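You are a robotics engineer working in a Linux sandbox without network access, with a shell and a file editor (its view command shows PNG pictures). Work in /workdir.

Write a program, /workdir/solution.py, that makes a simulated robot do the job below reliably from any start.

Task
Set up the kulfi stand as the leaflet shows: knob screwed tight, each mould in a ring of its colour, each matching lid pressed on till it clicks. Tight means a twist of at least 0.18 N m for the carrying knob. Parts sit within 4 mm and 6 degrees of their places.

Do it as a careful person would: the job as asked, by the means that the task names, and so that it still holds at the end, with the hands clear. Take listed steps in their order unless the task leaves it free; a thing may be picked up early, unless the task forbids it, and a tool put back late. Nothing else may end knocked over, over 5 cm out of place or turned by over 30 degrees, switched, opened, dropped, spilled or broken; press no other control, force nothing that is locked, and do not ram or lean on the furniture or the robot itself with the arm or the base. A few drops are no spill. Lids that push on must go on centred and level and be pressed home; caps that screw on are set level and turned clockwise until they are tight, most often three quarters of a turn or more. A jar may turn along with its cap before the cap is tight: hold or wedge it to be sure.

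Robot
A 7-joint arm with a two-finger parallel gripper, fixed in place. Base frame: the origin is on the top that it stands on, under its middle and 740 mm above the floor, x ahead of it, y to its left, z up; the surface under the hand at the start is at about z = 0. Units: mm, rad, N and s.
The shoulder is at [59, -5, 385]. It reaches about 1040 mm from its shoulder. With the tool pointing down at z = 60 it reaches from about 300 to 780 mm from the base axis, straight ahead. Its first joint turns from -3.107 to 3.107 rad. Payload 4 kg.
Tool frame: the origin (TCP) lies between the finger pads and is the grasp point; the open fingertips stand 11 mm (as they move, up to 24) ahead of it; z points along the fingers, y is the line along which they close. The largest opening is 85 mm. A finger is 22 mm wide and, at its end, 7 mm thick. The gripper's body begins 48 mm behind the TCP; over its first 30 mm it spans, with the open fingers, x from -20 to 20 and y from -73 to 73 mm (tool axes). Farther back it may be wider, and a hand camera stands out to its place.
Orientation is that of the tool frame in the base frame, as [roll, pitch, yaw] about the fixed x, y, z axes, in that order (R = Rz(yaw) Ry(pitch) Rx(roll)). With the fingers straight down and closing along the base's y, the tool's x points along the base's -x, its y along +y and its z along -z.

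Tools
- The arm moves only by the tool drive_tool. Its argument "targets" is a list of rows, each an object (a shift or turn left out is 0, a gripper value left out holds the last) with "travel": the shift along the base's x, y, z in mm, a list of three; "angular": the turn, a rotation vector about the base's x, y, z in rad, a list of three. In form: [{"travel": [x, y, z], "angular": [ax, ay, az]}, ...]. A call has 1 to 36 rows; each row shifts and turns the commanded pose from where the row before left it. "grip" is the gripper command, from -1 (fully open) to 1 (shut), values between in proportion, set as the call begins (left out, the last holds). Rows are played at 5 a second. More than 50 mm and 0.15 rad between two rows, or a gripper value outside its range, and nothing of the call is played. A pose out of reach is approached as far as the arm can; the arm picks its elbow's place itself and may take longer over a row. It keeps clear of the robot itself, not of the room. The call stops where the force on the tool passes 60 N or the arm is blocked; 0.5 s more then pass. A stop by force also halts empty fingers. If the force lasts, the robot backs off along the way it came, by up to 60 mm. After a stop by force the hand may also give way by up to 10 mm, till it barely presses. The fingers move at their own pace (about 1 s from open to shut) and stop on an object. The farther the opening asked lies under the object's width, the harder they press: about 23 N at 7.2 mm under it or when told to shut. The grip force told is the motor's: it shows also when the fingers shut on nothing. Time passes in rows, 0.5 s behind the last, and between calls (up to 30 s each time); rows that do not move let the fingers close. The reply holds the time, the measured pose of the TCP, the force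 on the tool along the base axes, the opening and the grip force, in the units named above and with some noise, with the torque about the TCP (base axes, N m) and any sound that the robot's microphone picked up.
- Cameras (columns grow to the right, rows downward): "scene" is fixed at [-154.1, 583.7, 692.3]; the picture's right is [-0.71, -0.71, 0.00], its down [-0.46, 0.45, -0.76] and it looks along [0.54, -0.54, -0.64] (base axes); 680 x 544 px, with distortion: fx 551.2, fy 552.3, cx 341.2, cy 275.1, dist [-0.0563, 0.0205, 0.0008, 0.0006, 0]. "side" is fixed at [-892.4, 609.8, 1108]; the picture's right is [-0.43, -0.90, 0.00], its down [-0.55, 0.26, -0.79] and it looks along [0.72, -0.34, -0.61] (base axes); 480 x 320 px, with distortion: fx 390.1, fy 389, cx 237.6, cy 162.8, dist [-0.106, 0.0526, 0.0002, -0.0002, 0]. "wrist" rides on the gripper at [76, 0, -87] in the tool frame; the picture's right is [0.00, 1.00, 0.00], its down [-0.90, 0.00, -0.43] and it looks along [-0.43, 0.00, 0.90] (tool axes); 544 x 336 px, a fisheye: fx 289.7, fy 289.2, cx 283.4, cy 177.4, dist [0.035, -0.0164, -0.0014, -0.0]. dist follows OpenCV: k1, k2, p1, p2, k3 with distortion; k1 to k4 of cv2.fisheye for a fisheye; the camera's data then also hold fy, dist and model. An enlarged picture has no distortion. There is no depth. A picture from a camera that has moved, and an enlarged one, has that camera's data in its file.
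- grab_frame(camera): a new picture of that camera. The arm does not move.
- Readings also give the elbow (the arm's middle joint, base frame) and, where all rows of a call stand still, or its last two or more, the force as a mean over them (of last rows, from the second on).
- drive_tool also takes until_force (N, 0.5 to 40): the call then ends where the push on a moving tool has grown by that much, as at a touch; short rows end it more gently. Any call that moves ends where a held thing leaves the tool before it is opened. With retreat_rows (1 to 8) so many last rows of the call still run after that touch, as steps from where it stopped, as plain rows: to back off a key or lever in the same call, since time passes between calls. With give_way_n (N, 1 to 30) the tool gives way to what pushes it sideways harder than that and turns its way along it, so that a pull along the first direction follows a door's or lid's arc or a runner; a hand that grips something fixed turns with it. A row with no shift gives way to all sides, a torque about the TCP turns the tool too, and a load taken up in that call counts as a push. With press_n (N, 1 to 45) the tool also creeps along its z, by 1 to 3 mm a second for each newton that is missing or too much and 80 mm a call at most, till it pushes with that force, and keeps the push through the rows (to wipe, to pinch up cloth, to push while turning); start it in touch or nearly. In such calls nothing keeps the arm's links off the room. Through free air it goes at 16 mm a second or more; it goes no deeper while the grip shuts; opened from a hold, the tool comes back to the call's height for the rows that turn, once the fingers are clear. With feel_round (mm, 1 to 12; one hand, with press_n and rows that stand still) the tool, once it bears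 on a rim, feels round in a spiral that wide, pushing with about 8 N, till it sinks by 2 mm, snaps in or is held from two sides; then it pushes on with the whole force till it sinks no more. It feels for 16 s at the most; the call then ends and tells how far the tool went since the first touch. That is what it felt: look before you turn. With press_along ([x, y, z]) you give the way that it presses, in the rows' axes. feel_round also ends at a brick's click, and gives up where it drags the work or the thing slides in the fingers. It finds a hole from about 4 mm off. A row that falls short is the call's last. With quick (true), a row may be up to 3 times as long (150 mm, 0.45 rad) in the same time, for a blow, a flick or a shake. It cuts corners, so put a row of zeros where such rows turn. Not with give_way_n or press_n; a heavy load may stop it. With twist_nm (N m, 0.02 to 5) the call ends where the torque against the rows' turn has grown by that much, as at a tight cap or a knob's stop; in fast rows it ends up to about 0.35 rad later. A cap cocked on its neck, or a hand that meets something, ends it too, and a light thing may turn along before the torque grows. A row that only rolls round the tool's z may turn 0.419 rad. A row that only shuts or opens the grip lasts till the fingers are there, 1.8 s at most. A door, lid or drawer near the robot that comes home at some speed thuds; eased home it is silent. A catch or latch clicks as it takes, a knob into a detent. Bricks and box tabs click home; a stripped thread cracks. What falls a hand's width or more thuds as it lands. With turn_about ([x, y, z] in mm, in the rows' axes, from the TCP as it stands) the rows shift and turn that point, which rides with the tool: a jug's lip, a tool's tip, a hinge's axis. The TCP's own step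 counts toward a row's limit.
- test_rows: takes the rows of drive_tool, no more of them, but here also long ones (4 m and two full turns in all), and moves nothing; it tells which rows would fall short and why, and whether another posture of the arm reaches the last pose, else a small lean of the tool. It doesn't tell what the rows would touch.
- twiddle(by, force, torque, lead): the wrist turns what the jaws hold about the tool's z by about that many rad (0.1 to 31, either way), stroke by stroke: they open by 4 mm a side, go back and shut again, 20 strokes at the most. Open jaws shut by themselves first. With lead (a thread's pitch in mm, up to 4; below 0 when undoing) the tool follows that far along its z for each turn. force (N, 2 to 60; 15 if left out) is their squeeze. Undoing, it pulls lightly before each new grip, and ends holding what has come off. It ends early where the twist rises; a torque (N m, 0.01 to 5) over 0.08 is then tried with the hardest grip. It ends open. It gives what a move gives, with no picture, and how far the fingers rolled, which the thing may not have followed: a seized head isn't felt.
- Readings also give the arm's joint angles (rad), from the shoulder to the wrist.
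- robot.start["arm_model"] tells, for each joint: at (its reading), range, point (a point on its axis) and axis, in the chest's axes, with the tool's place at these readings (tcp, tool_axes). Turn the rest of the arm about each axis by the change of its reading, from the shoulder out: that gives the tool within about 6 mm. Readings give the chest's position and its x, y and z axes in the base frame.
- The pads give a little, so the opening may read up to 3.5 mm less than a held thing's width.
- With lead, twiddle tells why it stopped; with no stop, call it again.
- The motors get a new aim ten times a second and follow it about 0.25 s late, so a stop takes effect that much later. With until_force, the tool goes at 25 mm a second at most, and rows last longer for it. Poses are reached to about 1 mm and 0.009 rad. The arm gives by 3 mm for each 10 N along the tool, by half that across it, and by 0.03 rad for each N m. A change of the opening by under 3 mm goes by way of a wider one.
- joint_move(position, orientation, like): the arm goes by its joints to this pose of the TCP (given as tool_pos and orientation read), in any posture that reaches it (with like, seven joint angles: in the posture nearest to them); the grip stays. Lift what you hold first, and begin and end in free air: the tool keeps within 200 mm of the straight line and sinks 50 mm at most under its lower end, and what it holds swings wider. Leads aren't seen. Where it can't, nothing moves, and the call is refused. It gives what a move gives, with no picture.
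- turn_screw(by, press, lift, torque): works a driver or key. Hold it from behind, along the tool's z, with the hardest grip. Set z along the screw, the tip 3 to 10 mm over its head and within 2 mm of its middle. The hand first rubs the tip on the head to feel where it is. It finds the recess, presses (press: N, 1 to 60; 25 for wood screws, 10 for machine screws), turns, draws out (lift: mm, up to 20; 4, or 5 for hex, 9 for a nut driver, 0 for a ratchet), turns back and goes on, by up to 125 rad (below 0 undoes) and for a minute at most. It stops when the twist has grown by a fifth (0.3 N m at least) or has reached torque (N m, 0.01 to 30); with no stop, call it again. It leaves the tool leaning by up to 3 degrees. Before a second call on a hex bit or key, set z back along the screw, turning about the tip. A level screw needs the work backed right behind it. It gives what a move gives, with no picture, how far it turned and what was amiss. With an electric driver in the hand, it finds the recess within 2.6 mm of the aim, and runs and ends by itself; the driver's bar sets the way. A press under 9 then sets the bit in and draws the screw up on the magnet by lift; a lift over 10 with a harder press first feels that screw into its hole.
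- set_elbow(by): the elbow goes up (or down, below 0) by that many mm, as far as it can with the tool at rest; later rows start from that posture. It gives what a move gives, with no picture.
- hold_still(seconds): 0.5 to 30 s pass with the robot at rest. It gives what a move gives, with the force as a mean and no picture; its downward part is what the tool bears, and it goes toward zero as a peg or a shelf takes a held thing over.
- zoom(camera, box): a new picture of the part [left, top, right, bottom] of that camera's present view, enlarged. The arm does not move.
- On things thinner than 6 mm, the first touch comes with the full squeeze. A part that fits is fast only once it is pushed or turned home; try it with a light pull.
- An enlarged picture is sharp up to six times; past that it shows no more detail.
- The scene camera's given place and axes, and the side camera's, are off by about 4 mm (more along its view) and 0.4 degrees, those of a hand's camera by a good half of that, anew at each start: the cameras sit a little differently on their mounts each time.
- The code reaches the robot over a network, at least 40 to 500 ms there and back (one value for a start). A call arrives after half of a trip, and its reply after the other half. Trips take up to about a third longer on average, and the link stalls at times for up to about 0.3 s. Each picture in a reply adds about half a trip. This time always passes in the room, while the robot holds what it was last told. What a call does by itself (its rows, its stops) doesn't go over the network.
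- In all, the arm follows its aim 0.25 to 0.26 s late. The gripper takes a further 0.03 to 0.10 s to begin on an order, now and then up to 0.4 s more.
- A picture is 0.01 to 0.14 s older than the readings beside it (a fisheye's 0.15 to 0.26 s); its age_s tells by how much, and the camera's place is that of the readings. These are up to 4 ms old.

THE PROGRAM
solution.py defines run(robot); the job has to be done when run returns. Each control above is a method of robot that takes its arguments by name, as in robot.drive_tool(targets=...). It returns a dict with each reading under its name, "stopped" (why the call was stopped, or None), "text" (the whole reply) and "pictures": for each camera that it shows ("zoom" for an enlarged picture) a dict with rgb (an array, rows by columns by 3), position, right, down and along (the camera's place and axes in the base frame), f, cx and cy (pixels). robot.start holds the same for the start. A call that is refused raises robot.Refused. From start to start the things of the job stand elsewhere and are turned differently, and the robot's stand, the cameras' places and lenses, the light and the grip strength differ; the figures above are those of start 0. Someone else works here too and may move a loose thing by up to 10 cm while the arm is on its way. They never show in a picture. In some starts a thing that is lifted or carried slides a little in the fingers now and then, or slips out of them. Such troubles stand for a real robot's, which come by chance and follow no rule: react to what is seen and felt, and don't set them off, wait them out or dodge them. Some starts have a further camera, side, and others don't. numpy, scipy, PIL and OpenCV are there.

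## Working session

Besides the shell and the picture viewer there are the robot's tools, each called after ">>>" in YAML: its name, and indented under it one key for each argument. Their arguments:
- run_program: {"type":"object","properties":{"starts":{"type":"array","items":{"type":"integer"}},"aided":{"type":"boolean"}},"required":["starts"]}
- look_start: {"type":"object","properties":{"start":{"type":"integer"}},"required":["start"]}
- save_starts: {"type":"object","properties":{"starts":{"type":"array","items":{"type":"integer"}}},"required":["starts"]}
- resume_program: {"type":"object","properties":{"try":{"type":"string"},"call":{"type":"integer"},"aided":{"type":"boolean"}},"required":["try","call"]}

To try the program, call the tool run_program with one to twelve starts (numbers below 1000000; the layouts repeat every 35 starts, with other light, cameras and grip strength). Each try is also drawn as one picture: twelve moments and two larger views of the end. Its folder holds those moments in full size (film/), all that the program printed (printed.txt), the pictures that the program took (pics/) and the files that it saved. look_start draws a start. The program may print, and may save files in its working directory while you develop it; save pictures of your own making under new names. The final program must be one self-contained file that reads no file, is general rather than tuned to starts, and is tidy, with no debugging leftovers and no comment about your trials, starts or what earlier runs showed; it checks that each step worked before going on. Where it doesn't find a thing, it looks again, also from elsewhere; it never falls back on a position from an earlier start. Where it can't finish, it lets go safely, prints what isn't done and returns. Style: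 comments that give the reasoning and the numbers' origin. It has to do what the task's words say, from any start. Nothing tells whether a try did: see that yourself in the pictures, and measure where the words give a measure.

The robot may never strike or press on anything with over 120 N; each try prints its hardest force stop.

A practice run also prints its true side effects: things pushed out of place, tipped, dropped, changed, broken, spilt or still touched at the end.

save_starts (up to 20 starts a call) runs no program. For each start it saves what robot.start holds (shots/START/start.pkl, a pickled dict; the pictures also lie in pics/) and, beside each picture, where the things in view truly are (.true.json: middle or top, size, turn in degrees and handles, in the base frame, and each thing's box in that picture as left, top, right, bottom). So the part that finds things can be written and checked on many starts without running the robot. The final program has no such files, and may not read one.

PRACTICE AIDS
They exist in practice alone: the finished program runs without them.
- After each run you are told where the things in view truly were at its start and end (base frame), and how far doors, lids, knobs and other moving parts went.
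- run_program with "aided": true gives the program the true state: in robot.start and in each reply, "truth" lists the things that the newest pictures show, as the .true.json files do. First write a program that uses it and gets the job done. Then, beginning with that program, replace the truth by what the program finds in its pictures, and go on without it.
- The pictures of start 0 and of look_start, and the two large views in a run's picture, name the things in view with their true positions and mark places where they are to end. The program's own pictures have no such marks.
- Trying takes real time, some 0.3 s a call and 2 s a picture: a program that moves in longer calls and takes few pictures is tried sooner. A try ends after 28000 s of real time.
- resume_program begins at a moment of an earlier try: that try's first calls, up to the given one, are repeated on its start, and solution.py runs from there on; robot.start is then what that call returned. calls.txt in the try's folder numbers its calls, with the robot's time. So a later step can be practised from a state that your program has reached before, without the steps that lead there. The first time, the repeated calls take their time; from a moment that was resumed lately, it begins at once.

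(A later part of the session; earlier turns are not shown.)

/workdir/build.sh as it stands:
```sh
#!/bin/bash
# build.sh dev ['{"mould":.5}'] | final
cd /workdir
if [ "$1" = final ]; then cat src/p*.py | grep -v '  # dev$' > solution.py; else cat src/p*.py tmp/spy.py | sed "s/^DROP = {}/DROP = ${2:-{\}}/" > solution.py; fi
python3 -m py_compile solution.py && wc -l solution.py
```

>>> run_program:
  starts: [151,152,153,154,155,156,157,158,159,160,161,162]
  aided: false

```text
start 151: the program ran to its end; ended at 795 s after 382 calls; force stops 0; side effects: none; picture: runs/050_start151/film.png
truly, at the start (base frame, mm): kulfi stand middle [443.0, -78.0, 44.0], turned -47.0 degrees; spacer tube middle [624.0, -107.0, 18.0], turned 83.0 degrees; ring rack middle [286.0, 105.0, 15.0], turned -40.0 degrees; kulfi mould middle [822.0, -126.0, 40.0], turned 79.0 degrees; kulfi mould middle [606.0, -186.0, 40.0], turned -138.0 degrees; kulfi mould middle [792.0, -37.0, 40.0], turned 0.0 degrees; kulfi mould middle [712.0, -296.0, 40.0], turned -34.0 degrees; kulfi mould middle [869.0, -62.0, 40.0], turned -169.0 degrees; kulfi mould middle [690.0, -40.0, 40.0], turned -119.0 degrees; carrying knob middle [533.0, 10.0, 29.0], turned 25.0 degrees; mould lid middle [518.0, -244.0, 7.0], turned -23.0 degrees; mould lid middle [709.0, -194.0, 7.0], turned -139.0 degrees; mould lid middle [425.0, -323.0, 7.0], turned 145.0 degrees; mould lid middle [725.0, -114.0, 7.0], turned -143.0 degrees; mould lid middle [799.0, -212.0, 7.0], turned -95.0 degrees; mould lid middle [507.0, -390.0, 7.0], turned -69.0 degrees
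truly, at the end (base frame, mm): kulfi stand middle [442.0, -82.0, 44.0], turned -50.0 degrees; spacer tube middle [442.0, -83.0, 25.0], turned 77.0 degrees; ring rack middle [442.0, -82.0, 58.0], turned -50.0 degrees; kulfi mould middle [482.0, -130.0, 47.0], turned -72.0 degrees; kulfi mould middle [380.0, -93.0, 47.0], turned -151.0 degrees; kulfi mould middle [419.0, -140.0, 47.0], turned 64.0 degrees; kulfi mould middle [401.0, -34.0, 47.0], turned -30.0 degrees; kulfi mould middle [503.0, -71.0, 47.0], turned 179.0 degrees; kulfi mould middle [464.0, -24.0, 47.0], turned -121.0 degrees; carrying knob middle [442.0, -82.0, 101.0], turned 9.0 degrees; mould lid middle [482.0, -130.0, 84.0], turned -4.0 degrees; mould lid middle [380.0, -93.0, 84.0], turned 175.0 degrees; mould lid middle [464.0, -24.0, 84.0], turned 139.0 degrees; mould lid middle [401.0, -34.0, 84.0], turned -86.0 degrees; mould lid middle [503.0, -71.0, 84.0], turned -149.0 degrees; mould lid middle [419.0, -140.0, 84.0], turned 139.0 degrees
the stand is set up

start 152: the program ran to its end; ended at 836 s after 404 calls; force stops 0; side effects: none; picture: runs/050_start152/film.png
truly, at the start (base frame, mm): kulfi stand middle [465.0, 295.0, 44.0], turned 0.0 degrees; spacer tube middle [482.0, 418.0, 18.0], turned -56.0 degrees; ring rack middle [239.0, 261.0, 15.0], turned 32.0 degrees; kulfi mould middle [477.0, 476.0, 40.0], turned -158.0 degrees; kulfi mould middle [604.0, 346.0, 40.0], turned -15.0 degrees; kulfi mould middle [678.0, 576.0, 40.0], turned 93.0 degrees; kulfi mould middle [718.0, 310.0, 40.0], turned -85.0 degrees; kulfi mould middle [776.0, 385.0, 40.0], turned 135.0 degrees; kulfi mould middle [622.0, 454.0, 40.0], turned -115.0 degrees; carrying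 knob middle [202.0, 407.0, 29.0], turned -15.0 degrees; mould lid middle [442.0, 120.0, 7.0], turned -155.0 degrees; mould lid middle [792.0, 281.0, 7.0], turned -161.0 degrees; mould lid middle [569.0, 61.0, 7.0], turned 146.0 degrees; mould lid middle [742.0, 130.0, 7.0], turned -68.0 degrees; mould lid middle [620.0, 191.0, 7.0], turned -14.0 degrees; mould lid middle [647.0, 269.0, 7.0], turned 24.0 degrees
truly, at the end (base frame, mm): kulfi stand middle [465.0, 296.0, 44.0], turned 1.0 degrees; spacer tube middle [464.0, 295.0, 25.0], turned -56.0 degrees; ring rack middle [464.0, 297.0, 58.0], turned 60.0 degrees; kulfi mould middle [494.0, 350.0, 47.0], turned 154.0 degrees; kulfi mould middle [496.0, 243.0, 47.0], turned -19.0 degrees; kulfi mould middle [527.0, 298.0, 47.0], turned -178.0 degrees; kulfi mould middle [433.0, 243.0, 47.0], turned -159.0 degrees; kulfi mould middle [433.0, 350.0, 47.0], turned 53.0 degrees; kulfi mould middle [403.0, 296.0, 47.0], turned -120.0 degrees; carrying knob middle [464.0, 296.0, 101.0], turned -25.0 degrees; mould lid middle [433.0, 243.0, 84.0], turned -162.0 degrees; mould lid middle [496.0, 243.0, 84.0], turned -175.0 degrees; mould lid middle [527.0, 298.0, 84.0], turned -165.0 degrees; mould lid middle [494.0, 350.0, 84.0], turned -168.0 degrees; mould lid middle [433.0, 350.0, 84.0], turned -6.0 degrees; mould lid middle [403.0, 296.0, 84.0], turned 70.0 degrees
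the pink lid did not go home; looking again
the yellow lid is not between the fingers; looking again
the stand is set up

start 153: the program ran to its end; ended at 662 s after 374 calls; force stops 0; side effects: none; picture: runs/050_start153/film.png
truly, at the start (base frame, mm): kulfi stand middle [345.0, -69.0, 44.0], turned -35.0 degrees; spacer tube middle [154.0, -141.0, 18.0], turned 170.0 degrees; ring rack middle [248.0, 175.0, 15.0], turned 16.0 degrees; kulfi mould middle [810.0, -43.0, 40.0], turned 114.0 degrees; kulfi mould middle [374.0, -453.0, 40.0], turned 165.0 degrees; kulfi mould middle [450.0, 94.0, 40.0], turned 140.0 degrees; kulfi mould middle [204.0, -252.0, 40.0], turned -36.0 degrees; kulfi mould middle [571.0, -58.0, 40.0], turned -112.0 degrees; kulfi mould middle [617.0, -112.0, 40.0], turned -28.0 degrees; carrying knob middle [537.0, -163.0, 29.0], turned -158.0 degrees; mould lid middle [717.0, -51.0, 7.0], turned -40.0 degrees; mould lid middle [539.0, -256.0, 7.0], turned -78.0 degrees; mould lid middle [644.0, -212.0, 7.0], turned 169.0 degrees; mould lid middle [469.0, -377.0, 7.0], turned -59.0 degrees; mould lid middle [418.0, -204.0, 7.0], turned -36.0 degrees; mould lid middle [316.0, -290.0, 7.0], turned -112.0 degrees
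truly, at the end (base frame, mm): kulfi stand middle [345.0, -69.0, 44.0], turned -35.0 degrees; spacer tube middle [345.0, -68.0, 25.0], turned 168.0 degrees; ring rack middle [345.0, -68.0, 58.0], turned 25.0 degrees; kulfi mould middle [288.0, -95.0, 47.0], turned -18.0 degrees; kulfi mould middle [339.0, -130.0, 47.0], turned -135.0 degrees; kulfi mould middle [395.0, -104.0, 47.0], turned -161.0 degrees; kulfi mould middle [400.0, -42.0, 47.0], turned 25.0 degrees; kulfi mould middle [350.0, -6.0, 47.0], turned -114.0 degrees; kulfi mould middle [294.0, -34.0, 47.0], turned -37.0 degrees; carrying knob middle [345.0, -69.0, 101.0], turned -177.0 degrees; mould lid middle [288.0, -95.0, 84.0], turned 9.0 degrees; mould lid middle [350.0, -6.0, 84.0], turned -28.0 degrees; mould lid middle [294.0, -34.0, 84.0], turned 112.0 degrees; mould lid middle [400.0, -42.0, 84.0], turned -83.0 degrees; mould lid middle [339.0, -130.0, 84.0], turned -31.0 degrees; mould lid middle [395.0, -104.0, 84.0], turned 174.0 degrees
the stand is set up

start 154: the program ran to its end; ended at 721 s after 382 calls; force stops 0; side effects: none; picture: runs/050_start154/film.png
truly, at the start (base frame, mm): kulfi stand middle [465.0, -23.0, 44.0], turned -39.0 degrees; spacer tube middle [356.0, -197.0, 18.0], turned 68.0 degrees; ring rack middle [335.0, 177.0, 15.0], turned 75.0 degrees; kulfi mould middle [733.0, -112.0, 40.0], turned 50.0 degrees; kulfi mould middle [813.0, -137.0, 40.0], turned -178.0 degrees; kulfi mould middle [796.0, -34.0, 40.0], turned 173.0 degrees; kulfi mould middle [407.0, -330.0, 40.0], turned 79.0 degrees; kulfi mould middle [554.0, 91.0, 40.0], turned 47.0 degrees; kulfi mould middle [645.0, 31.0, 40.0], turned -32.0 degrees; carrying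 knob middle [378.0, -127.0, 29.0], turned 62.0 degrees; mould lid middle [646.0, -304.0, 7.0], turned -42.0 degrees; mould lid middle [692.0, -53.0, 7.0], turned 147.0 degrees; mould lid middle [585.0, -140.0, 7.0], turned 0.0 degrees; mould lid middle [556.0, -404.0, 7.0], turned -119.0 degrees; mould lid middle [453.0, -211.0, 7.0], turned -7.0 degrees; mould lid middle [672.0, -207.0, 7.0], turned -70.0 degrees
truly, at the end (base frame, mm): kulfi stand middle [459.0, -25.0, 44.0], turned -39.0 degrees; spacer tube middle [459.0, -25.0, 25.0], turned 68.0 degrees; ring rack middle [459.0, -25.0, 58.0], turned 82.0 degrees; kulfi mould middle [449.0, -85.0, 47.0], turned 47.0 degrees; kulfi mould middle [508.0, -63.0, 47.0], turned 154.0 degrees; kulfi mould middle [402.0, -48.0, 47.0], turned -171.0 degrees; kulfi mould middle [467.0, 37.0, 47.0], turned 95.0 degrees; kulfi mould middle [410.0, 14.0, 47.0], turned 35.0 degrees; kulfi mould middle [516.0, -2.0, 47.0], turned -88.0 degrees; carrying knob middle [459.0, -25.0, 101.0], turned 49.0 degrees; mould lid middle [449.0, -85.0, 84.0], turned -34.0 degrees; mould lid middle [410.0, 14.0, 84.0], turned 146.0 degrees; mould lid middle [516.0, -2.0, 84.0], turned -8.0 degrees; mould lid middle [467.0, 37.0, 84.0], turned -142.0 degrees; mould lid middle [508.0, -63.0, 84.0], turned 36.0 degrees; mould lid middle [402.0, -48.0, 84.0], turned -120.0 degrees
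the stand is set up

start 155: the program ran to its end; ended at 1005 s after 545 calls; force stops 0; side effects: none; picture: runs/050_start155/film.png
truly, at the start (base frame, mm): kulfi stand middle [363.0, 302.0, 44.0], turned 2.0 degrees; spacer tube middle [521.0, 536.0, 18.0], turned -82.0 degrees; ring rack middle [120.0, 287.0, 15.0], turned 9.0 degrees; kulfi mould middle [601.0, 72.0, 40.0], turned -9.0 degrees; kulfi mould middle [656.0, 374.0, 40.0], turned 11.0 degrees; kulfi mould middle [629.0, 511.0, 40.0], turned 47.0 degrees; kulfi mould middle [487.0, 464.0, 40.0], turned -39.0 degrees; kulfi mould middle [651.0, 582.0, 40.0], turned 116.0 degrees; kulfi mould middle [521.0, 589.0, 40.0], turned 79.0 degrees; carrying knob middle [398.0, 446.0, 29.0], turned 70.0 degrees; mould lid middle [264.0, 172.0, 7.0], turned 176.0 degrees; mould lid middle [588.0, 269.0, 7.0], turned -124.0 degrees; mould lid middle [682.0, 147.0, 7.0], turned 166.0 degrees; mould lid middle [506.0, 63.0, 7.0], turned 115.0 degrees; mould lid middle [511.0, 319.0, 7.0], turned -22.0 degrees; mould lid middle [518.0, 167.0, 7.0], turned 102.0 degrees
truly, at the end (base frame, mm): kulfi stand middle [363.0, 299.0, 44.0], turned 3.0 degrees; spacer tube middle [363.0, 299.0, 25.0], turned -79.0 degrees; ring rack middle [363.0, 298.0, 58.0], turned 3.0 degrees; kulfi mould middle [424.0, 302.0, 47.0], turned 47.0 degrees; kulfi mould middle [334.0, 244.0, 47.0], turned -25.0 degrees; kulfi mould middle [330.0, 352.0, 47.0], turned -48.0 degrees; kulfi mould middle [301.0, 296.0, 47.0], turned -7.0 degrees; kulfi mould middle [392.0, 354.0, 47.0], turned -14.0 degrees; kulfi mould middle [397.0, 246.0, 47.0], turned 104.0 degrees; carrying knob middle [363.0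, 299.0, 101.0], turned 55.0 degrees; mould lid middle [301.0, 296.0, 84.0], turned -135.0 degrees; mould lid middle [334.0, 244.0, 84.0], turned 145.0 degrees; mould lid middle [330.0, 352.0, 84.0], turned 138.0 degrees; mould lid middle [424.0, 302.0, 84.0], turned 57.0 degrees; mould lid middle [392.0, 354.0, 84.0], turned -78.0 degrees; mould lid middle [397.0, 246.0, 84.0], turned 111.0 degrees
the yellow mould did not go home; looking again
the yellow mould did not go home; looking again
the yellow mould did not go home; looking again
the pink mould is not to be made out in the hand; looking again
the pink mould is not to be made out in the hand; looking again
the pink mould is not to be made out in the hand; looking again
the stand is set up

start 156: the program ran to its end; ended at 753 s after 392 calls; force stops 0; side effects: none; picture: runs/050_start156/film.png
truly, at the start (base frame, mm): kulfi stand middle [475.0, -37.0, 44.0], turned -44.0 degrees; spacer tube middle [467.0, 122.0, 18.0], turned -49.0 degrees; ring rack middle [276.0, 106.0, 15.0], turned -16.0 degrees; kulfi mould middle [628.0, -9.0, 40.0], turned 136.0 degrees; kulfi mould middle [362.0, -214.0, 40.0], turned -38.0 degrees; kulfi mould middle [778.0, 26.0, 40.0], turned 41.0 degrees; kulfi mould middle [838.0, -87.0, 40.0], turned -82.0 degrees; kulfi mould middle [729.0, -33.0, 40.0], turned -87.0 degrees; kulfi mould middle [657.0, -89.0, 40.0], turned 89.0 degrees; carrying knob middle [577.0, 37.0, 29.0], turned -46.0 degrees; mould lid middle [482.0, -236.0, 7.0], turned -152.0 degrees; mould lid middle [412.0, -323.0, 7.0], turned -82.0 degrees; mould lid middle [583.0, -262.0, 7.0], turned -14.0 degrees; mould lid middle [681.0, -294.0, 7.0], turned 61.0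 degrees; mould lid middle [558.0, -168.0, 7.0], turned -31.0 degrees; mould lid middle [736.0, -158.0, 7.0], turned -142.0 degrees
truly, at the end (base frame, mm): kulfi stand middle [472.0, -38.0, 44.0], turned -43.0 degrees; spacer tube middle [473.0, -37.0, 25.0], turned -41.0 degrees; ring rack middle [472.0, -37.0, 58.0], turned -43.0 degrees; kulfi mould middle [517.0, -79.0, 47.0], turned 173.0 degrees; kulfi mould middle [413.0, -56.0, 47.0], turned -93.0 degrees; kulfi mould middle [457.0, -98.0, 47.0], turned 55.0 degrees; kulfi mould middle [426.0, 5.0, 47.0], turned -90.0 degrees; kulfi mould middle [530.0, -20.0, 47.0], turned -79.0 degrees; kulfi mould middle [485.0, 22.0, 47.0], turned 86.0 degrees; carrying knob middle [472.0, -37.0, 101.0], turned -61.0 degrees; mould lid middle [426.0, 5.0, 84.0], turned -121.0 degrees; mould lid middle [530.0, -20.0, 84.0], turned -123.0 degrees; mould lid middle [457.0, -98.0, 84.0], turned -17.0 degrees; mould lid middle [517.0, -79.0, 84.0], turned -99.0 degrees; mould lid middle [413.0, -56.0, 84.0], turned -50.0 degrees; mould lid middle [485.0, 22.0, 84.0], turned 174.0 degrees
the stand is set up

start 157: the program ran to its end; ended at 673 s after 371 calls; force stops 0; side effects: none; picture: runs/050_start157/film.png
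truly, at the start (base frame, mm): kulfi stand middle [490.0, -62.0, 44.0], turned -47.0 degrees; spacer tube middle [748.0, -155.0, 18.0], turned -97.0 degrees; ring rack middle [253.0, 84.0, 15.0], turned -5.0 degrees; kulfi mould middle [778.0, -19.0, 40.0], turned -159.0 degrees; kulfi mould middle [572.0, -231.0, 40.0], turned 55.0 degrees; kulfi mould middle [549.0, 133.0, 40.0], turned -112.0 degrees; kulfi mould middle [611.0, -129.0, 40.0], turned -165.0 degrees; kulfi mould middle [847.0, -52.0, 40.0], turned 107.0 degrees; kulfi mould middle [655.0, -30.0, 40.0], turned -138.0 degrees; carrying knob middle [716.0, -56.0, 29.0], turned 48.0 degrees; mould lid middle [355.0, -167.0, 7.0], turned -47.0 degrees; mould lid middle [426.0, -237.0, 7.0], turned -102.0 degrees; mould lid middle [850.0, -157.0, 7.0], turned -132.0 degrees; mould lid middle [588.0, -408.0, 7.0], turned -73.0 degrees; mould lid middle [517.0, -328.0, 7.0], turned -83.0 degrees; mould lid middle [676.0, -233.0, 7.0], turned 132.0 degrees
truly, at the end (base frame, mm): kulfi stand middle [490.0, -61.0, 44.0], turned -47.0 degrees; spacer tube middle [490.0, -61.0, 25.0], turned -99.0 degrees; ring rack middle [489.0, -61.0, 58.0], turned 13.0 degrees; kulfi mould middle [429.0, -76.0, 47.0], turned -162.0 degrees; kulfi mould middle [470.0, -120.0, 47.0], turned 55.0 degrees; kulfi mould middle [532.0, -107.0, 47.0], turned -109.0 degrees; kulfi mould middle [549.0, -47.0, 47.0], turned -179.0 degrees; kulfi mould middle [507.0, -2.0, 47.0], turned 26.0 degrees; kulfi mould middle [447.0, -16.0, 47.0], turned -93.0 degrees; carrying knob middle [489.0, -61.0, 101.0], turned 25.0 degrees; mould lid middle [429.0, -76.0, 84.0], turned -97.0 degrees; mould lid middle [507.0, -2.0, 84.0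], turned -99.0 degrees; mould lid middle [447.0, -16.0, 84.0], turned -131.0 degrees; mould lid middle [549.0, -47.0, 84.0], turned -107.0 degrees; mould lid middle [470.0, -120.0, 84.0], turned -109.0 degrees; mould lid middle [532.0, -107.0, 84.0], turned 178.0 degrees
the stand is set up

start 158: the program ran to its end; ended at 783 s after 354 calls; force stops 0; side effects: none; picture: runs/050_start158/film.png
truly, at the start (base frame, mm): kulfi stand middle [396.0, 21.0, 44.0], turned -45.0 degrees; spacer tube middle [624.0, 46.0, 18.0], turned -35.0 degrees; ring rack middle [248.0, 190.0, 15.0], turned -39.0 degrees; kulfi mould middle [442.0, -343.0, 40.0], turned -140.0 degrees; kulfi mould middle [436.0, -129.0, 40.0], turned -49.0 degrees; kulfi mould middle [817.0, -60.0, 40.0], turned 89.0 degrees; kulfi mould middle [628.0, -118.0, 40.0], turned 10.0 degrees; kulfi mould middle [733.0, 42.0, 40.0], turned 52.0 degrees; kulfi mould middle [732.0, -143.0, 40.0], turned 100.0 degrees; carrying knob middle [309.0, 304.0, 29.0], turned -118.0 degrees; mould lid middle [321.0, -209.0, 7.0], turned -88.0 degrees; mould lid middle [262.0, -95.0, 7.0], turned -63.0 degrees; mould lid middle [350.0, -117.0, 7.0], turned -160.0 degrees; mould lid middle [455.0, -228.0, 7.0], turned -58.0 degrees; mould lid middle [556.0, -57.0, 7.0], turned 95.0 degrees; mould lid middle [725.0, -51.0, 7.0], turned -46.0 degrees
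truly, at the end (base frame, mm): kulfi stand middle [397.0, 21.0, 44.0], turned -45.0 degrees; spacer tube middle [396.0, 21.0, 25.0], turned -36.0 degrees; ring rack middle [396.0, 21.0, 58.0], turned -46.0 degrees; kulfi mould middle [354.0, 65.0, 47.0], turned -49.0 degrees; kulfi mould middle [456.0, 36.0, 47.0], turned -70.0 degrees; kulfi mould middle [380.0, -40.0, 47.0], turned -131.0 degrees; kulfi mould middle [439.0, -24.0, 47.0], turned 62.0 degrees; kulfi mould middle [336.0, 7.0, 47.0], turned -2.0 degrees; kulfi mould middle [413.0, 80.0, 47.0], turned 43.0 degrees; carrying knob middle [396.0, 21.0, 101.0], turned -137.0 degrees; mould lid middle [354.0, 65.0, 84.0], turned -134.0 degrees; mould lid middle [336.0, 7.0, 84.0], turned -66.0 degrees; mould lid middle [380.0, -40.0, 84.0], turned -159.0 degrees; mould lid middle [439.0, -24.0, 84.0], turned -62.0 degrees; mould lid middle [456.0, 36.0, 84.0], turned 39.0 degrees; mould lid middle [413.0, 80.0, 84.0], turned -43.0 degrees
the stand is set up

start 159: the program ran to its end; ended at 1483 s after 693 calls; force stops 0; side effects: none; picture: runs/050_start159/film.png
truly, at the start (base frame, mm): kulfi stand middle [470.0, -64.0, 44.0], turned -45.0 degrees; spacer tube middle [791.0, 98.0, 18.0], turned -52.0 degrees; ring rack middle [316.0, 122.0, 15.0], turned -17.0 degrees; kulfi mould middle [755.0, -95.0, 40.0], turned 119.0 degrees; kulfi mould middle [645.0, -129.0, 40.0], turned 4.0 degrees; kulfi mould middle [704.0, -286.0, 40.0], turned 50.0 degrees; kulfi mould middle [817.0, -149.0, 40.0], turned 72.0 degrees; kulfi mould middle [678.0, -25.0, 40.0], turned -117.0 degrees; kulfi mould middle [510.0, 79.0, 40.0], turned 126.0 degrees; carrying knob middle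 [581.0, 43.0, 29.0], turned 150.0 degrees; mould lid middle [527.0, -219.0, 7.0], turned -6.0 degrees; mould lid middle [583.0, -287.0, 7.0], turned -31.0 degrees; mould lid middle [705.0, -196.0, 7.0], turned -126.0 degrees; mould lid middle [401.0, -369.0, 7.0], turned 92.0 degrees; mould lid middle [412.0, -182.0, 7.0], turned -135.0 degrees; mould lid middle [759.0, 31.0, 7.0], turned -82.0 degrees
truly, at the end (base frame, mm): kulfi stand middle [469.0, -64.0, 44.0], turned -45.0 degrees; spacer tube middle [468.0, -64.0, 25.0], turned -54.0 degrees; ring rack middle [469.0, -64.0, 58.0], turned -44.0 degrees; kulfi mould middle [423.0, -20.0, 47.0], turned 76.0 degrees; kulfi mould middle [528.0, -46.0, 47.0], turned -83.0 degrees; kulfi mould middle [484.0, -5.0, 47.0], turned 8.0 degrees; kulfi mould middle [513.0, -107.0, 47.0], turned 63.0 degrees; kulfi mould middle [408.0, -80.0, 47.0], turned -163.0 degrees; kulfi mould middle [453.0, -124.0, 47.0], turned 167.0 degrees; carrying knob middle [468.0, -64.0, 101.0], turned 136.0 degrees; mould lid middle [423.0, -20.0, 84.0], turned 32.0 degrees; mould lid middle [528.0, -46.0, 84.0], turned 81.0 degrees; mould lid middle [453.0, -124.0, 84.0], turned -134.0 degrees; mould lid middle [513.0, -107.0, 84.0], turned 88.0 degrees; mould lid middle [408.0, -80.0, 84.0], turned -141.0 degrees; mould lid middle [484.0, -5.0, 84.0], turned -70.0 degrees
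the yellow lid did not go home; looking again
the yellow lid did not go home; looking again
stopped in row 6: the force on the tool changed by as much as was asked; the commanded pose now lies on the row's line, as far along as the tool got; looking again
the yellow lid did not go home; looking again
the yellow lid did not go home; looking again
the yellow lid did not go home; looking again
the yellow mould stands askew; putting it in anew
the yellow mould is not between the fingers; looking again
the green mould stands askew; putting it in anew
the stand is set up

start 160: the program ran to its end; ended at 816 s after 387 calls; force stops 0; side effects: none; picture: runs/050_start160/film.png
truly, at the start (base frame, mm): kulfi stand middle [492.0, -86.0, 44.0], turned -135.0 degrees; spacer tube middle [749.0, -176.0, 18.0], turned 73.0 degrees; ring rack middle [376.0, 139.0, 15.0], turned -7.0 degrees; kulfi mould middle [664.0, -226.0, 40.0], turned -15.0 degrees; kulfi mould middle [387.0, -228.0, 40.0], turned 148.0 degrees; kulfi mould middle [727.0, -56.0, 40.0], turned 66.0 degrees; kulfi mould middle [645.0, -20.0, 40.0], turned -44.0 degrees; kulfi mould middle [764.0, 11.0, 40.0], turned 82.0 degrees; kulfi mould middle [870.0, -48.0, 40.0], turned -123.0 degrees; carrying knob middle [581.0, 77.0, 29.0], turned 155.0 degrees; mould lid middle [549.0, -213.0, 7.0], turned -56.0 degrees; mould lid middle [443.0, -312.0, 7.0], turned -118.0 degrees; mould lid middle [680.0, -361.0, 7.0], turned -4.0 degrees; mould lid middle [616.0, -408.0, 7.0], turned 162.0 degrees; mould lid middle [779.0, -240.0, 7.0], turned 135.0 degrees; mould lid middle [634.0, -139.0, 7.0], turned -86.0 degrees
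truly, at the end (base frame, mm): kulfi stand middle [488.0, -86.0, 44.0], turned -135.0 degrees; spacer tube middle [489.0, -86.0, 25.0], turned 76.0 degrees; ring rack middle [489.0, -85.0, 58.0], turned -15.0 degrees; kulfi mould middle [549.0, -101.0, 47.0], turned -68.0 degrees; kulfi mould middle [533.0, -41.0, 47.0], turned 148.0 degrees; kulfi mould middle [504.0, -145.0, 47.0], turned 34.0 degrees; kulfi mould middle [429.0, -69.0, 47.0], turned -120.0 degrees; kulfi mould middle [444.0, -130.0, 47.0], turned 63.0 degrees; kulfi mould middle [473.0, -26.0, 47.0], turned 163.0 degrees; carrying knob middle [489.0, -86.0, 101.0], turned 142.0 degrees; mould lid middle [429.0, -69.0, 84.0], turned -28.0 degrees; mould lid middle [533.0, -41.0, 84.0], turned -129.0 degrees; mould lid middle [473.0, -26.0, 84.0], turned -19.0 degrees; mould lid middle [549.0, -101.0, 84.0], turned -166.0 degrees; mould lid middle [444.0, -130.0, 84.0], turned 165.0 degrees; mould lid middle [504.0, -145.0, 84.0], turned -98.0 degrees
the pink lid is not between the fingers; looking again
the stand is set up

start 161: the program ran to its end; ended at 761 s after 360 calls; force stops 0; side effects: none; picture: runs/050_start161/film.png
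truly, at the start (base frame, mm): kulfi stand middle [514.0, -73.0, 44.0], turned -56.0 degrees; spacer tube middle [700.0, 13.0, 18.0], turned -118.0 degrees; ring rack middle [318.0, 115.0, 15.0], turned 168.0 degrees; kulfi mould middle [838.0, -48.0, 40.0], turned 133.0 degrees; kulfi mould middle [738.0, -171.0, 40.0], turned -117.0 degrees; kulfi mould middle [661.0, -124.0, 40.0], turned 29.0 degrees; kulfi mould middle [468.0, -231.0, 40.0], turned 134.0 degrees; kulfi mould middle [827.0, -215.0, 40.0], turned -21.0 degrees; kulfi mould middle [636.0, 47.0, 40.0], turned 86.0 degrees; carrying knob middle [675.0, -34.0, 29.0], turned 85.0 degrees; mould lid middle [754.0, -91.0, 7.0], turned -48.0 degrees; mould lid middle [912.0, -67.0, 7.0], turned 43.0 degrees; mould lid middle [587.0, -452.0, 7.0], turned -127.0 degrees; mould lid middle [437.0, -299.0, 7.0], turned 122.0 degrees; mould lid middle [605.0, -199.0, 7.0], turned -29.0 degrees; mould lid middle [657.0, -306.0, 7.0], turned -78.0 degrees
truly, at the end (base frame, mm): kulfi stand middle [515.0, -71.0, 44.0], turned -56.0 degrees; spacer tube middle [514.0, -71.0, 25.0], turned -120.0 degrees; ring rack middle [514.0, -71.0, 58.0], turned -176.0 degrees; kulfi mould middle [452.0, -74.0, 47.0], turned 139.0 degrees; kulfi mould middle [486.0, -126.0, 47.0], turned -165.0 degrees; kulfi mould middle [480.0, -19.0, 47.0], turned 31.0 degrees; kulfi mould middle [577.0, -66.0, 47.0], turned 64.0 degrees; kulfi mould middle [542.0, -14.0, 47.0], turned -90.0 degrees; kulfi mould middle [549.0, -122.0, 47.0], turned 143.0 degrees; carrying knob middle [514.0, -71.0, 101.0], turned 68.0 degrees; mould lid middle [452.0, -74.0, 84.0], turned -95.0 degrees; mould lid middle [486.0, -126.0, 84.0],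 turned 39.0 degrees; mould lid middle [480.0, -19.0, 84.0], turned -112.0 degrees; mould lid middle [577.0, -66.0, 84.0], turned -132.0 degrees; mould lid middle [542.0, -14.0, 84.0], turned -26.0 degrees; mould lid middle [549.0, -122.0, 84.0], turned -125.0 degrees
the stand is set up

start 162: the program ran to its end; ended at 838 s after 384 calls; force stops 0; side effects: none; picture: runs/050_start162/film.png
truly, at the start (base frame, mm): kulfi stand middle [502.0, -85.0, 44.0], turned -45.0 degrees; spacer tube middle [846.0, -151.0, 18.0], turned 24.0 degrees; ring rack middle [368.0, 121.0, 15.0], turned 74.0 degrees; kulfi mould middle [644.0, -174.0, 40.0], turned 115.0 degrees; kulfi mould middle [709.0, -115.0, 40.0], turned -37.0 degrees; kulfi mould middle [586.0, 64.0, 40.0], turned 37.0 degrees; kulfi mould middle [790.0, -95.0, 40.0], turned -166.0 degrees; kulfi mould middle [918.0, -125.0, 40.0], turned -83.0 degrees; kulfi mould middle [668.0, 1.0, 40.0], turned -145.0 degrees; carrying knob middle [667.0, -271.0, 29.0], turned 17.0 degrees; mould lid middle [825.0, -220.0, 7.0], turned -126.0 degrees; mould lid middle [392.0, -219.0, 7.0], turned 15.0 degrees; mould lid middle [494.0, -394.0, 7.0], turned -48.0 degrees; mould lid middle [585.0, -248.0, 7.0], turned -134.0 degrees; mould lid middle [551.0, -313.0, 7.0], turned -17.0 degrees; mould lid middle [687.0, -349.0, 7.0], turned 131.0 degrees
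truly, at the end (base frame, mm): kulfi stand middle [503.0, -84.0, 44.0], turned -45.0 degrees; spacer tube middle [502.0, -84.0, 25.0], turned 23.0 degrees; ring rack middle [502.0, -84.0, 58.0], turned 75.0 degrees; kulfi mould middle [517.0, -25.0, 47.0], turned 114.0 degrees; kulfi mould middle [546.0, -128.0, 47.0], turned -86.0 degrees; kulfi mould middle [441.0, -100.0, 47.0], turned 23.0 degrees; kulfi mould middle [486.0, -145.0, 47.0], turned -139.0 degrees; kulfi mould middle [459.0, -40.0, 47.0], turned -115.0 degrees; kulfi mould middle [563.0, -69.0, 47.0], turned -26.0 degrees; carrying knob middle [502.0, -84.0, 101.0], turned 0.0 degrees; mould lid middle [486.0, -145.0, 84.0], turned 149.0 degrees; mould lid middle [459.0, -40.0, 84.0], turned 13.0 degrees; mould lid middle [441.0, -100.0, 84.0], turned -58.0 degrees; mould lid middle [517.0, -25.0, 84.0], turned -172.0 degrees; mould lid middle [546.0, -128.0, 84.0], turned -74.0 degrees; mould lid middle [563.0, -68.0, 84.0], turned 40.0 degrees
the green lid is not between the fingers; looking again
the green lid did not go home; looking again
the stand is set up
```

```bash
cd /workdir && cat tmp/ends.py && cd tmp && python3 ends.py 050; cat ../runs/050_start159/printed.txt | cut -c1-100; ls ../runs/050_start159 ../runs/050_start159/pics | head -20; sed -n 1,5p ../runs/050_start159/calls.txt
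```

```text
import sys,glob,numpy as np
from PIL import Image,ImageDraw
ds=sorted(glob.glob(f'/workdir/runs/{sys.argv[1]}_*')); W,H=380,290
out=Image.new('RGB',(W*4,H*((len(ds)+3)//4)))
for i,d in enumerate(ds):
    im=Image.open(sorted(glob.glob(d+'/pics/*_zoom.png'))[-1]).convert('RGB'); a=np.asarray(im).astype(float); a=np.clip(a*(170/np.percentile(a,80)),0,255).astype(np.uint8)
    im=Image.fromarray(a); im.thumbnail((W,H)); ImageDraw.Draw(im).text((4,4),d.split('_')[-1],fill=(0,0,255)); out.paste(im,(i%4*W,i//4*H))
out.save('v.png')
the yellow lid did not go home; looking again
the yellow lid did not go home; looking again
stopped in row 6: the force on the tool changed by as much as was asked; the commanded pose now lies
the yellow lid did not go home; looking again
the yellow lid did not go home; looking again
the yellow lid did not go home; looking again
the yellow mould stands askew; putting it in anew
the yellow mould is not between the fingers; looking again
the green mould stands askew; putting it in anew
the stand is set up
../runs/050_start159:
calls.txt
film
film.png
pics
printed.txt
solution.py

../runs/050_start159/pics:
000_scene.json
000_scene.png
000_side.json
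000_side.png
000_wrist.json
000_wrist.png
003_wrist.json
003_wrist.png
006_wrist.json
006_wrist.png
008_wrist.json
1 1.4 s drive_tool
2 3.6 s drive_tool
3 3.6 s grab_frame
4 5.7 s drive_tool
5 5.8 s grab_frame
```

View /workdir/tmp/v.png

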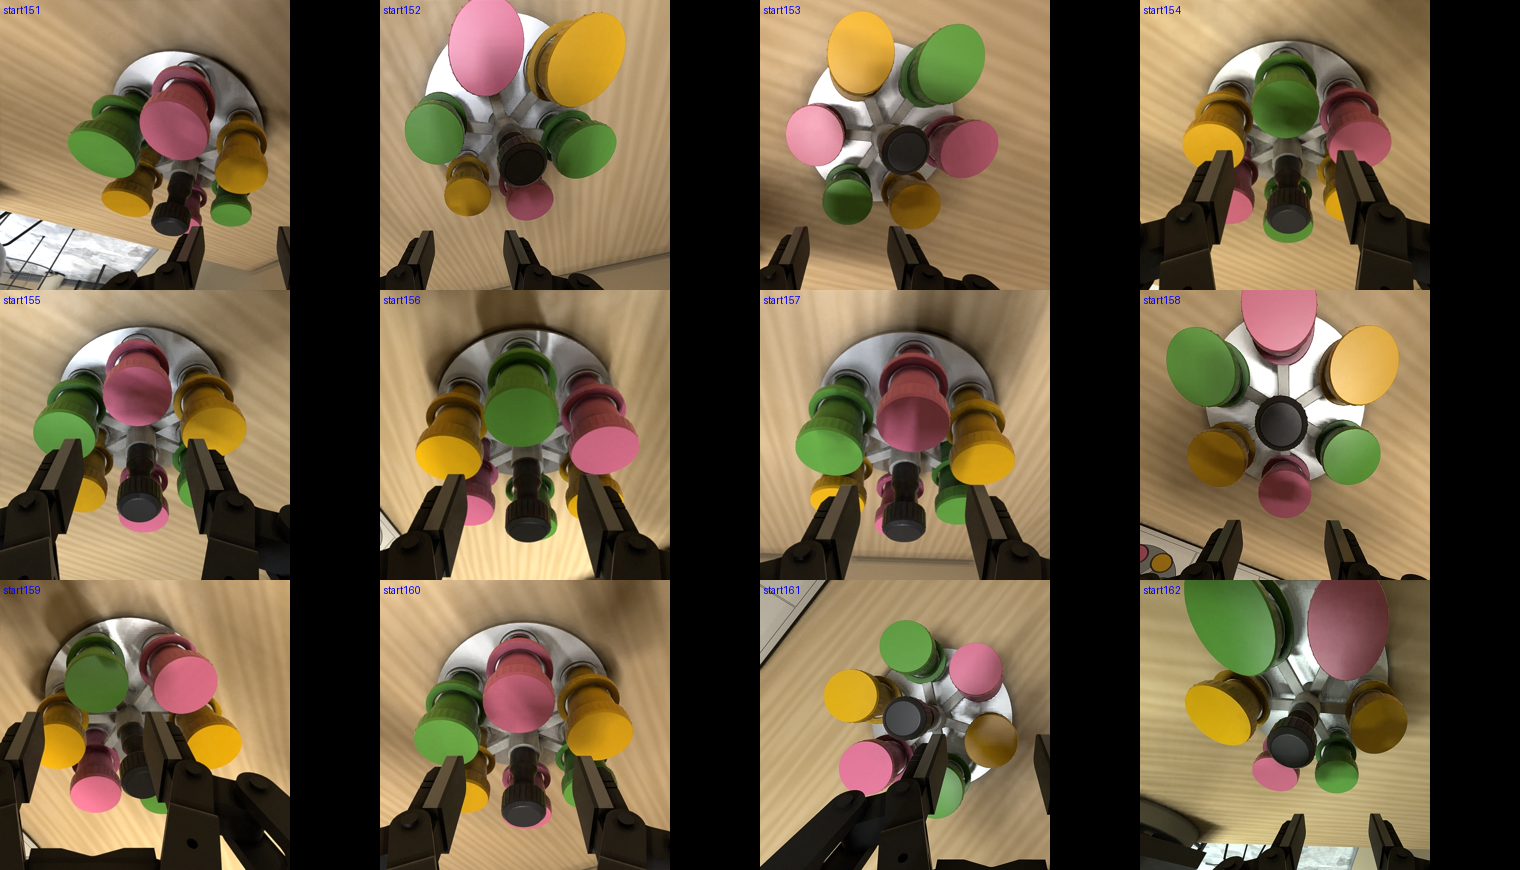

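```bash
cd /workdir
./build.sh dev
```

```text
2119 solution.py
```

>>> run_program:
  starts: [155,159,152,162]
  aided: true

```text
start 155: the program ran to its end; ended at 726 s after 405 calls; force stops 0; side effects: none; picture: runs/051_start155/film.png
truly, at the start (base frame, mm): kulfi stand middle [363.0, 302.0, 44.0], turned 2.0 degrees; spacer tube middle [521.0, 536.0, 18.0], turned -82.0 degrees; ring rack middle [120.0, 287.0, 15.0], turned 9.0 degrees; kulfi mould middle [601.0, 72.0, 40.0], turned -9.0 degrees; kulfi mould middle [656.0, 374.0, 40.0], turned 11.0 degrees; kulfi mould middle [629.0, 511.0, 40.0], turned 47.0 degrees; kulfi mould middle [487.0, 464.0, 40.0], turned -39.0 degrees; kulfi mould middle [651.0, 582.0, 40.0], turned 116.0 degrees; kulfi mould middle [521.0, 589.0, 40.0], turned 79.0 degrees; carrying knob middle [398.0, 446.0, 29.0], turned 70.0 degrees; mould lid middle [264.0, 172.0, 7.0], turned 176.0 degrees; mould lid middle [588.0, 269.0, 7.0], turned -124.0 degrees; mould lid middle [682.0, 147.0, 7.0], turned 166.0 degrees; mould lid middle [506.0, 63.0, 7.0], turned 115.0 degrees; mould lid middle [511.0, 319.0, 7.0], turned -22.0 degrees; mould lid middle [518.0, 167.0, 7.0], turned 102.0 degrees
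truly, at the end (base frame, mm): kulfi stand middle [365.0, 302.0, 44.0], turned 1.0 degrees; spacer tube middle [365.0, 302.0, 25.0], turned -81.0 degrees; ring rack middle [365.0, 302.0, 58.0], turned 1.0 degrees; kulfi mould middle [302.0, 301.0, 47.0], turned 43.0 degrees; kulfi mould middle [334.0, 248.0, 47.0], turned -45.0 degrees; kulfi mould middle [333.0, 354.0, 47.0], turned -47.0 degrees; kulfi mould middle [427.0, 304.0, 47.0], turned -40.0 degrees; kulfi mould middle [395.0, 355.0, 47.0], turned 14.0 degrees; kulfi mould middle [397.0, 248.0, 47.0], turned 47.0 degrees; carrying knob middle [365.0, 302.0, 101.0], turned 54.0 degrees; mould lid middle [302.0, 301.0, 84.0], turned 171.0 degrees; mould lid middle [334.0, 248.0, 84.0], turned -115.0 degrees; mould lid middle [333.0, 354.0, 84.0], turned 138.0 degrees; mould lid middle [427.0, 304.0, 84.0], turned -161.0 degrees; mould lid middle [395.0, 355.0, 84.0], turned 12.0 degrees; mould lid middle [397.0, 248.0, 84.0], turned 6.0 degrees
the rack is not between the fingers #53
the pink mould is not to be made out in the hand #251
the pink mould did not go home #278
the stand is set up #405

start 159: the program ran to its end; ended at 741 s after 397 calls; force stops 0; side effects: none; picture: runs/051_start159/film.png
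truly, at the start (base frame, mm): kulfi stand middle [470.0, -64.0, 44.0], turned -45.0 degrees; spacer tube middle [791.0, 98.0, 18.0], turned -52.0 degrees; ring rack middle [316.0, 122.0, 15.0], turned -17.0 degrees; kulfi mould middle [755.0, -95.0, 40.0], turned 119.0 degrees; kulfi mould middle [645.0, -129.0, 40.0], turned 4.0 degrees; kulfi mould middle [704.0, -286.0, 40.0], turned 50.0 degrees; kulfi mould middle [817.0, -149.0, 40.0], turned 72.0 degrees; kulfi mould middle [678.0, -25.0, 40.0], turned -117.0 degrees; kulfi mould middle [510.0, 79.0, 40.0], turned 126.0 degrees; carrying knob middle [581.0, 43.0, 29.0], turned 150.0 degrees; mould lid middle [527.0, -219.0, 7.0], turned -6.0 degrees; mould lid middle [583.0, -287.0, 7.0], turned -31.0 degrees; mould lid middle [705.0, -196.0, 7.0], turned -126.0 degrees; mould lid middle [401.0, -369.0, 7.0], turned 92.0 degrees; mould lid middle [412.0, -182.0, 7.0], turned -135.0 degrees; mould lid middle [759.0, 31.0, 7.0], turned -82.0 degrees
truly, at the end (base frame, mm): kulfi stand middle [468.0, -65.0, 44.0], turned -46.0 degrees; spacer tube middle [467.0, -66.0, 25.0], turned -55.0 degrees; ring rack middle [468.0, -65.0, 58.0], turned -46.0 degrees; kulfi mould middle [425.0, -20.0, 47.0], turned 67.0 degrees; kulfi mould middle [528.0, -51.0, 47.0], turned -50.0 degrees; kulfi mould middle [485.0, -7.0, 47.0], turned 36.0 degrees; kulfi mould middle [510.0, -110.0, 47.0], turned 33.0 degrees; kulfi mould middle [408.0, -79.0, 47.0], turned -173.0 degrees; kulfi mould middle [451.0, -124.0, 47.0], turned 127.0 degrees; carrying knob middle [467.0, -65.0, 101.0], turned 133.0 degrees; mould lid middle [425.0, -20.0, 84.0], turned 31.0 degrees; mould lid middle [408.0, -79.0, 84.0], turned -76.0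 degrees; mould lid middle [451.0, -124.0, 84.0], turned -97.0 degrees; mould lid middle [510.0, -110.0, 84.0], turned -152.0 degrees; mould lid middle [528.0, -51.0, 84.0], turned -145.0 degrees; mould lid middle [485.0, -7.0, 84.0], turned -138.0 degrees
the stand is set up #397

start 152: the program ran to its end; ended at 1281 s after 569 calls; force stops 0; side effects: none; picture: runs/051_start152/film.png
truly, at the start (base frame, mm): kulfi stand middle [465.0, 295.0, 44.0], turned 0.0 degrees; spacer tube middle [482.0, 418.0, 18.0], turned -56.0 degrees; ring rack middle [239.0, 261.0, 15.0], turned 32.0 degrees; kulfi mould middle [477.0, 476.0, 40.0], turned -158.0 degrees; kulfi mould middle [604.0, 346.0, 40.0], turned -15.0 degrees; kulfi mould middle [678.0, 576.0, 40.0], turned 93.0 degrees; kulfi mould middle [718.0, 310.0, 40.0], turned -85.0 degrees; kulfi mould middle [776.0, 385.0, 40.0], turned 135.0 degrees; kulfi mould middle [622.0, 454.0, 40.0], turned -115.0 degrees; carrying knob middle [202.0, 407.0, 29.0], turned -15.0 degrees; mould lid middle [442.0, 120.0, 7.0], turned -155.0 degrees; mould lid middle [792.0, 281.0, 7.0], turned -161.0 degrees; mould lid middle [569.0, 61.0, 7.0], turned 146.0 degrees; mould lid middle [742.0, 130.0, 7.0], turned -68.0 degrees; mould lid middle [620.0, 191.0, 7.0], turned -14.0 degrees; mould lid middle [647.0, 269.0, 7.0], turned 24.0 degrees
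truly, at the end (base frame, mm): kulfi stand middle [465.0, 296.0, 44.0], turned 0.0 degrees; spacer tube middle [465.0, 296.0, 25.0], turned -56.0 degrees; ring rack middle [465.0, 296.0, 58.0], turned 60.0 degrees; kulfi mould middle [434.0, 242.0, 47.0], turned 147.0 degrees; kulfi mould middle [434.0, 350.0, 47.0], turned -11.0 degrees; kulfi mould middle [402.0, 295.0, 47.0], turned 52.0 degrees; kulfi mould middle [496.0, 350.0, 47.0], turned 168.0 degrees; kulfi mould middle [496.0, 243.0, 47.0], turned 175.0 degrees; kulfi mould middle [526.0, 296.0, 47.0], turned -129.0 degrees; carrying knob middle [465.0, 296.0, 101.0], turned -28.0 degrees; mould lid middle [434.0, 242.0, 84.0], turned 160.0 degrees; mould lid middle [496.0, 243.0, 84.0], turned -33.0 degrees; mould lid middle [402.0, 295.0, 84.0], turned 150.0 degrees; mould lid middle [496.0, 350.0, 84.0], turned 43.0 degrees; mould lid middle [434.0, 350.0, 84.0], turned -12.0 degrees; mould lid middle [526.0, 296.0, 84.0], turned 70.0 degrees
stopped in row 15: the held thing left the tool; the commanded pose is now the measured one #367
the green lid was dropped #368
the green lid is not to be made out in the hand #493
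the green lid did not go home #503
the green lid is not to be made out in the hand #507
the stand is set up #569

start 162: the program ran to its end; ended at 724 s after 352 calls; force stops 0; side effects: none; picture: runs/051_start162/film.png
truly, at the start (base frame, mm): kulfi stand middle [502.0, -85.0, 44.0], turned -45.0 degrees; spacer tube middle [846.0, -151.0, 18.0], turned 24.0 degrees; ring rack middle [368.0, 121.0, 15.0], turned 74.0 degrees; kulfi mould middle [644.0, -174.0, 40.0], turned 115.0 degrees; kulfi mould middle [709.0, -115.0, 40.0], turned -37.0 degrees; kulfi mould middle [586.0, 64.0, 40.0], turned 37.0 degrees; kulfi mould middle [790.0, -95.0, 40.0], turned -166.0 degrees; kulfi mould middle [918.0, -125.0, 40.0], turned -83.0 degrees; kulfi mould middle [668.0, 1.0, 40.0], turned -145.0 degrees; carrying knob middle [667.0, -271.0, 29.0], turned 17.0 degrees; mould lid middle [825.0, -220.0, 7.0], turned -126.0 degrees; mould lid middle [392.0, -219.0, 7.0], turned 15.0 degrees; mould lid middle [494.0, -394.0, 7.0], turned -48.0 degrees; mould lid middle [585.0, -248.0, 7.0], turned -134.0 degrees; mould lid middle [551.0, -313.0, 7.0], turned -17.0 degrees; mould lid middle [687.0, -349.0, 7.0], turned 131.0 degrees
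truly, at the end (base frame, mm): kulfi stand middle [503.0, -84.0, 44.0], turned -45.0 degrees; spacer tube middle [503.0, -83.0, 25.0], turned 23.0 degrees; ring rack middle [502.0, -84.0, 58.0], turned 75.0 degrees; kulfi mould middle [518.0, -24.0, 47.0], turned 114.0 degrees; kulfi mould middle [547.0, -128.0, 47.0], turned -95.0 degrees; kulfi mould middle [442.0, -99.0, 47.0], turned -15.0 degrees; kulfi mould middle [487.0, -143.0, 47.0], turned -140.0 degrees; kulfi mould middle [459.0, -40.0, 47.0], turned -148.0 degrees; kulfi mould middle [562.0, -68.0, 47.0], turned 159.0 degrees; carrying knob middle [503.0, -84.0, 101.0], turned -5.0 degrees; mould lid middle [518.0, -24.0, 84.0], turned -120.0 degrees; mould lid middle [459.0, -40.0, 84.0], turned 13.0 degrees; mould lid middle [562.0, -68.0, 84.0], turned -21.0 degrees; mould lid middle [487.0, -143.0, 84.0], turned -134.0 degrees; mould lid middle [547.0, -128.0, 84.0], turned -126.0 degrees; mould lid middle [442.0, -99.0, 84.0], turned 41.0 degrees
the stand is set up #352
```

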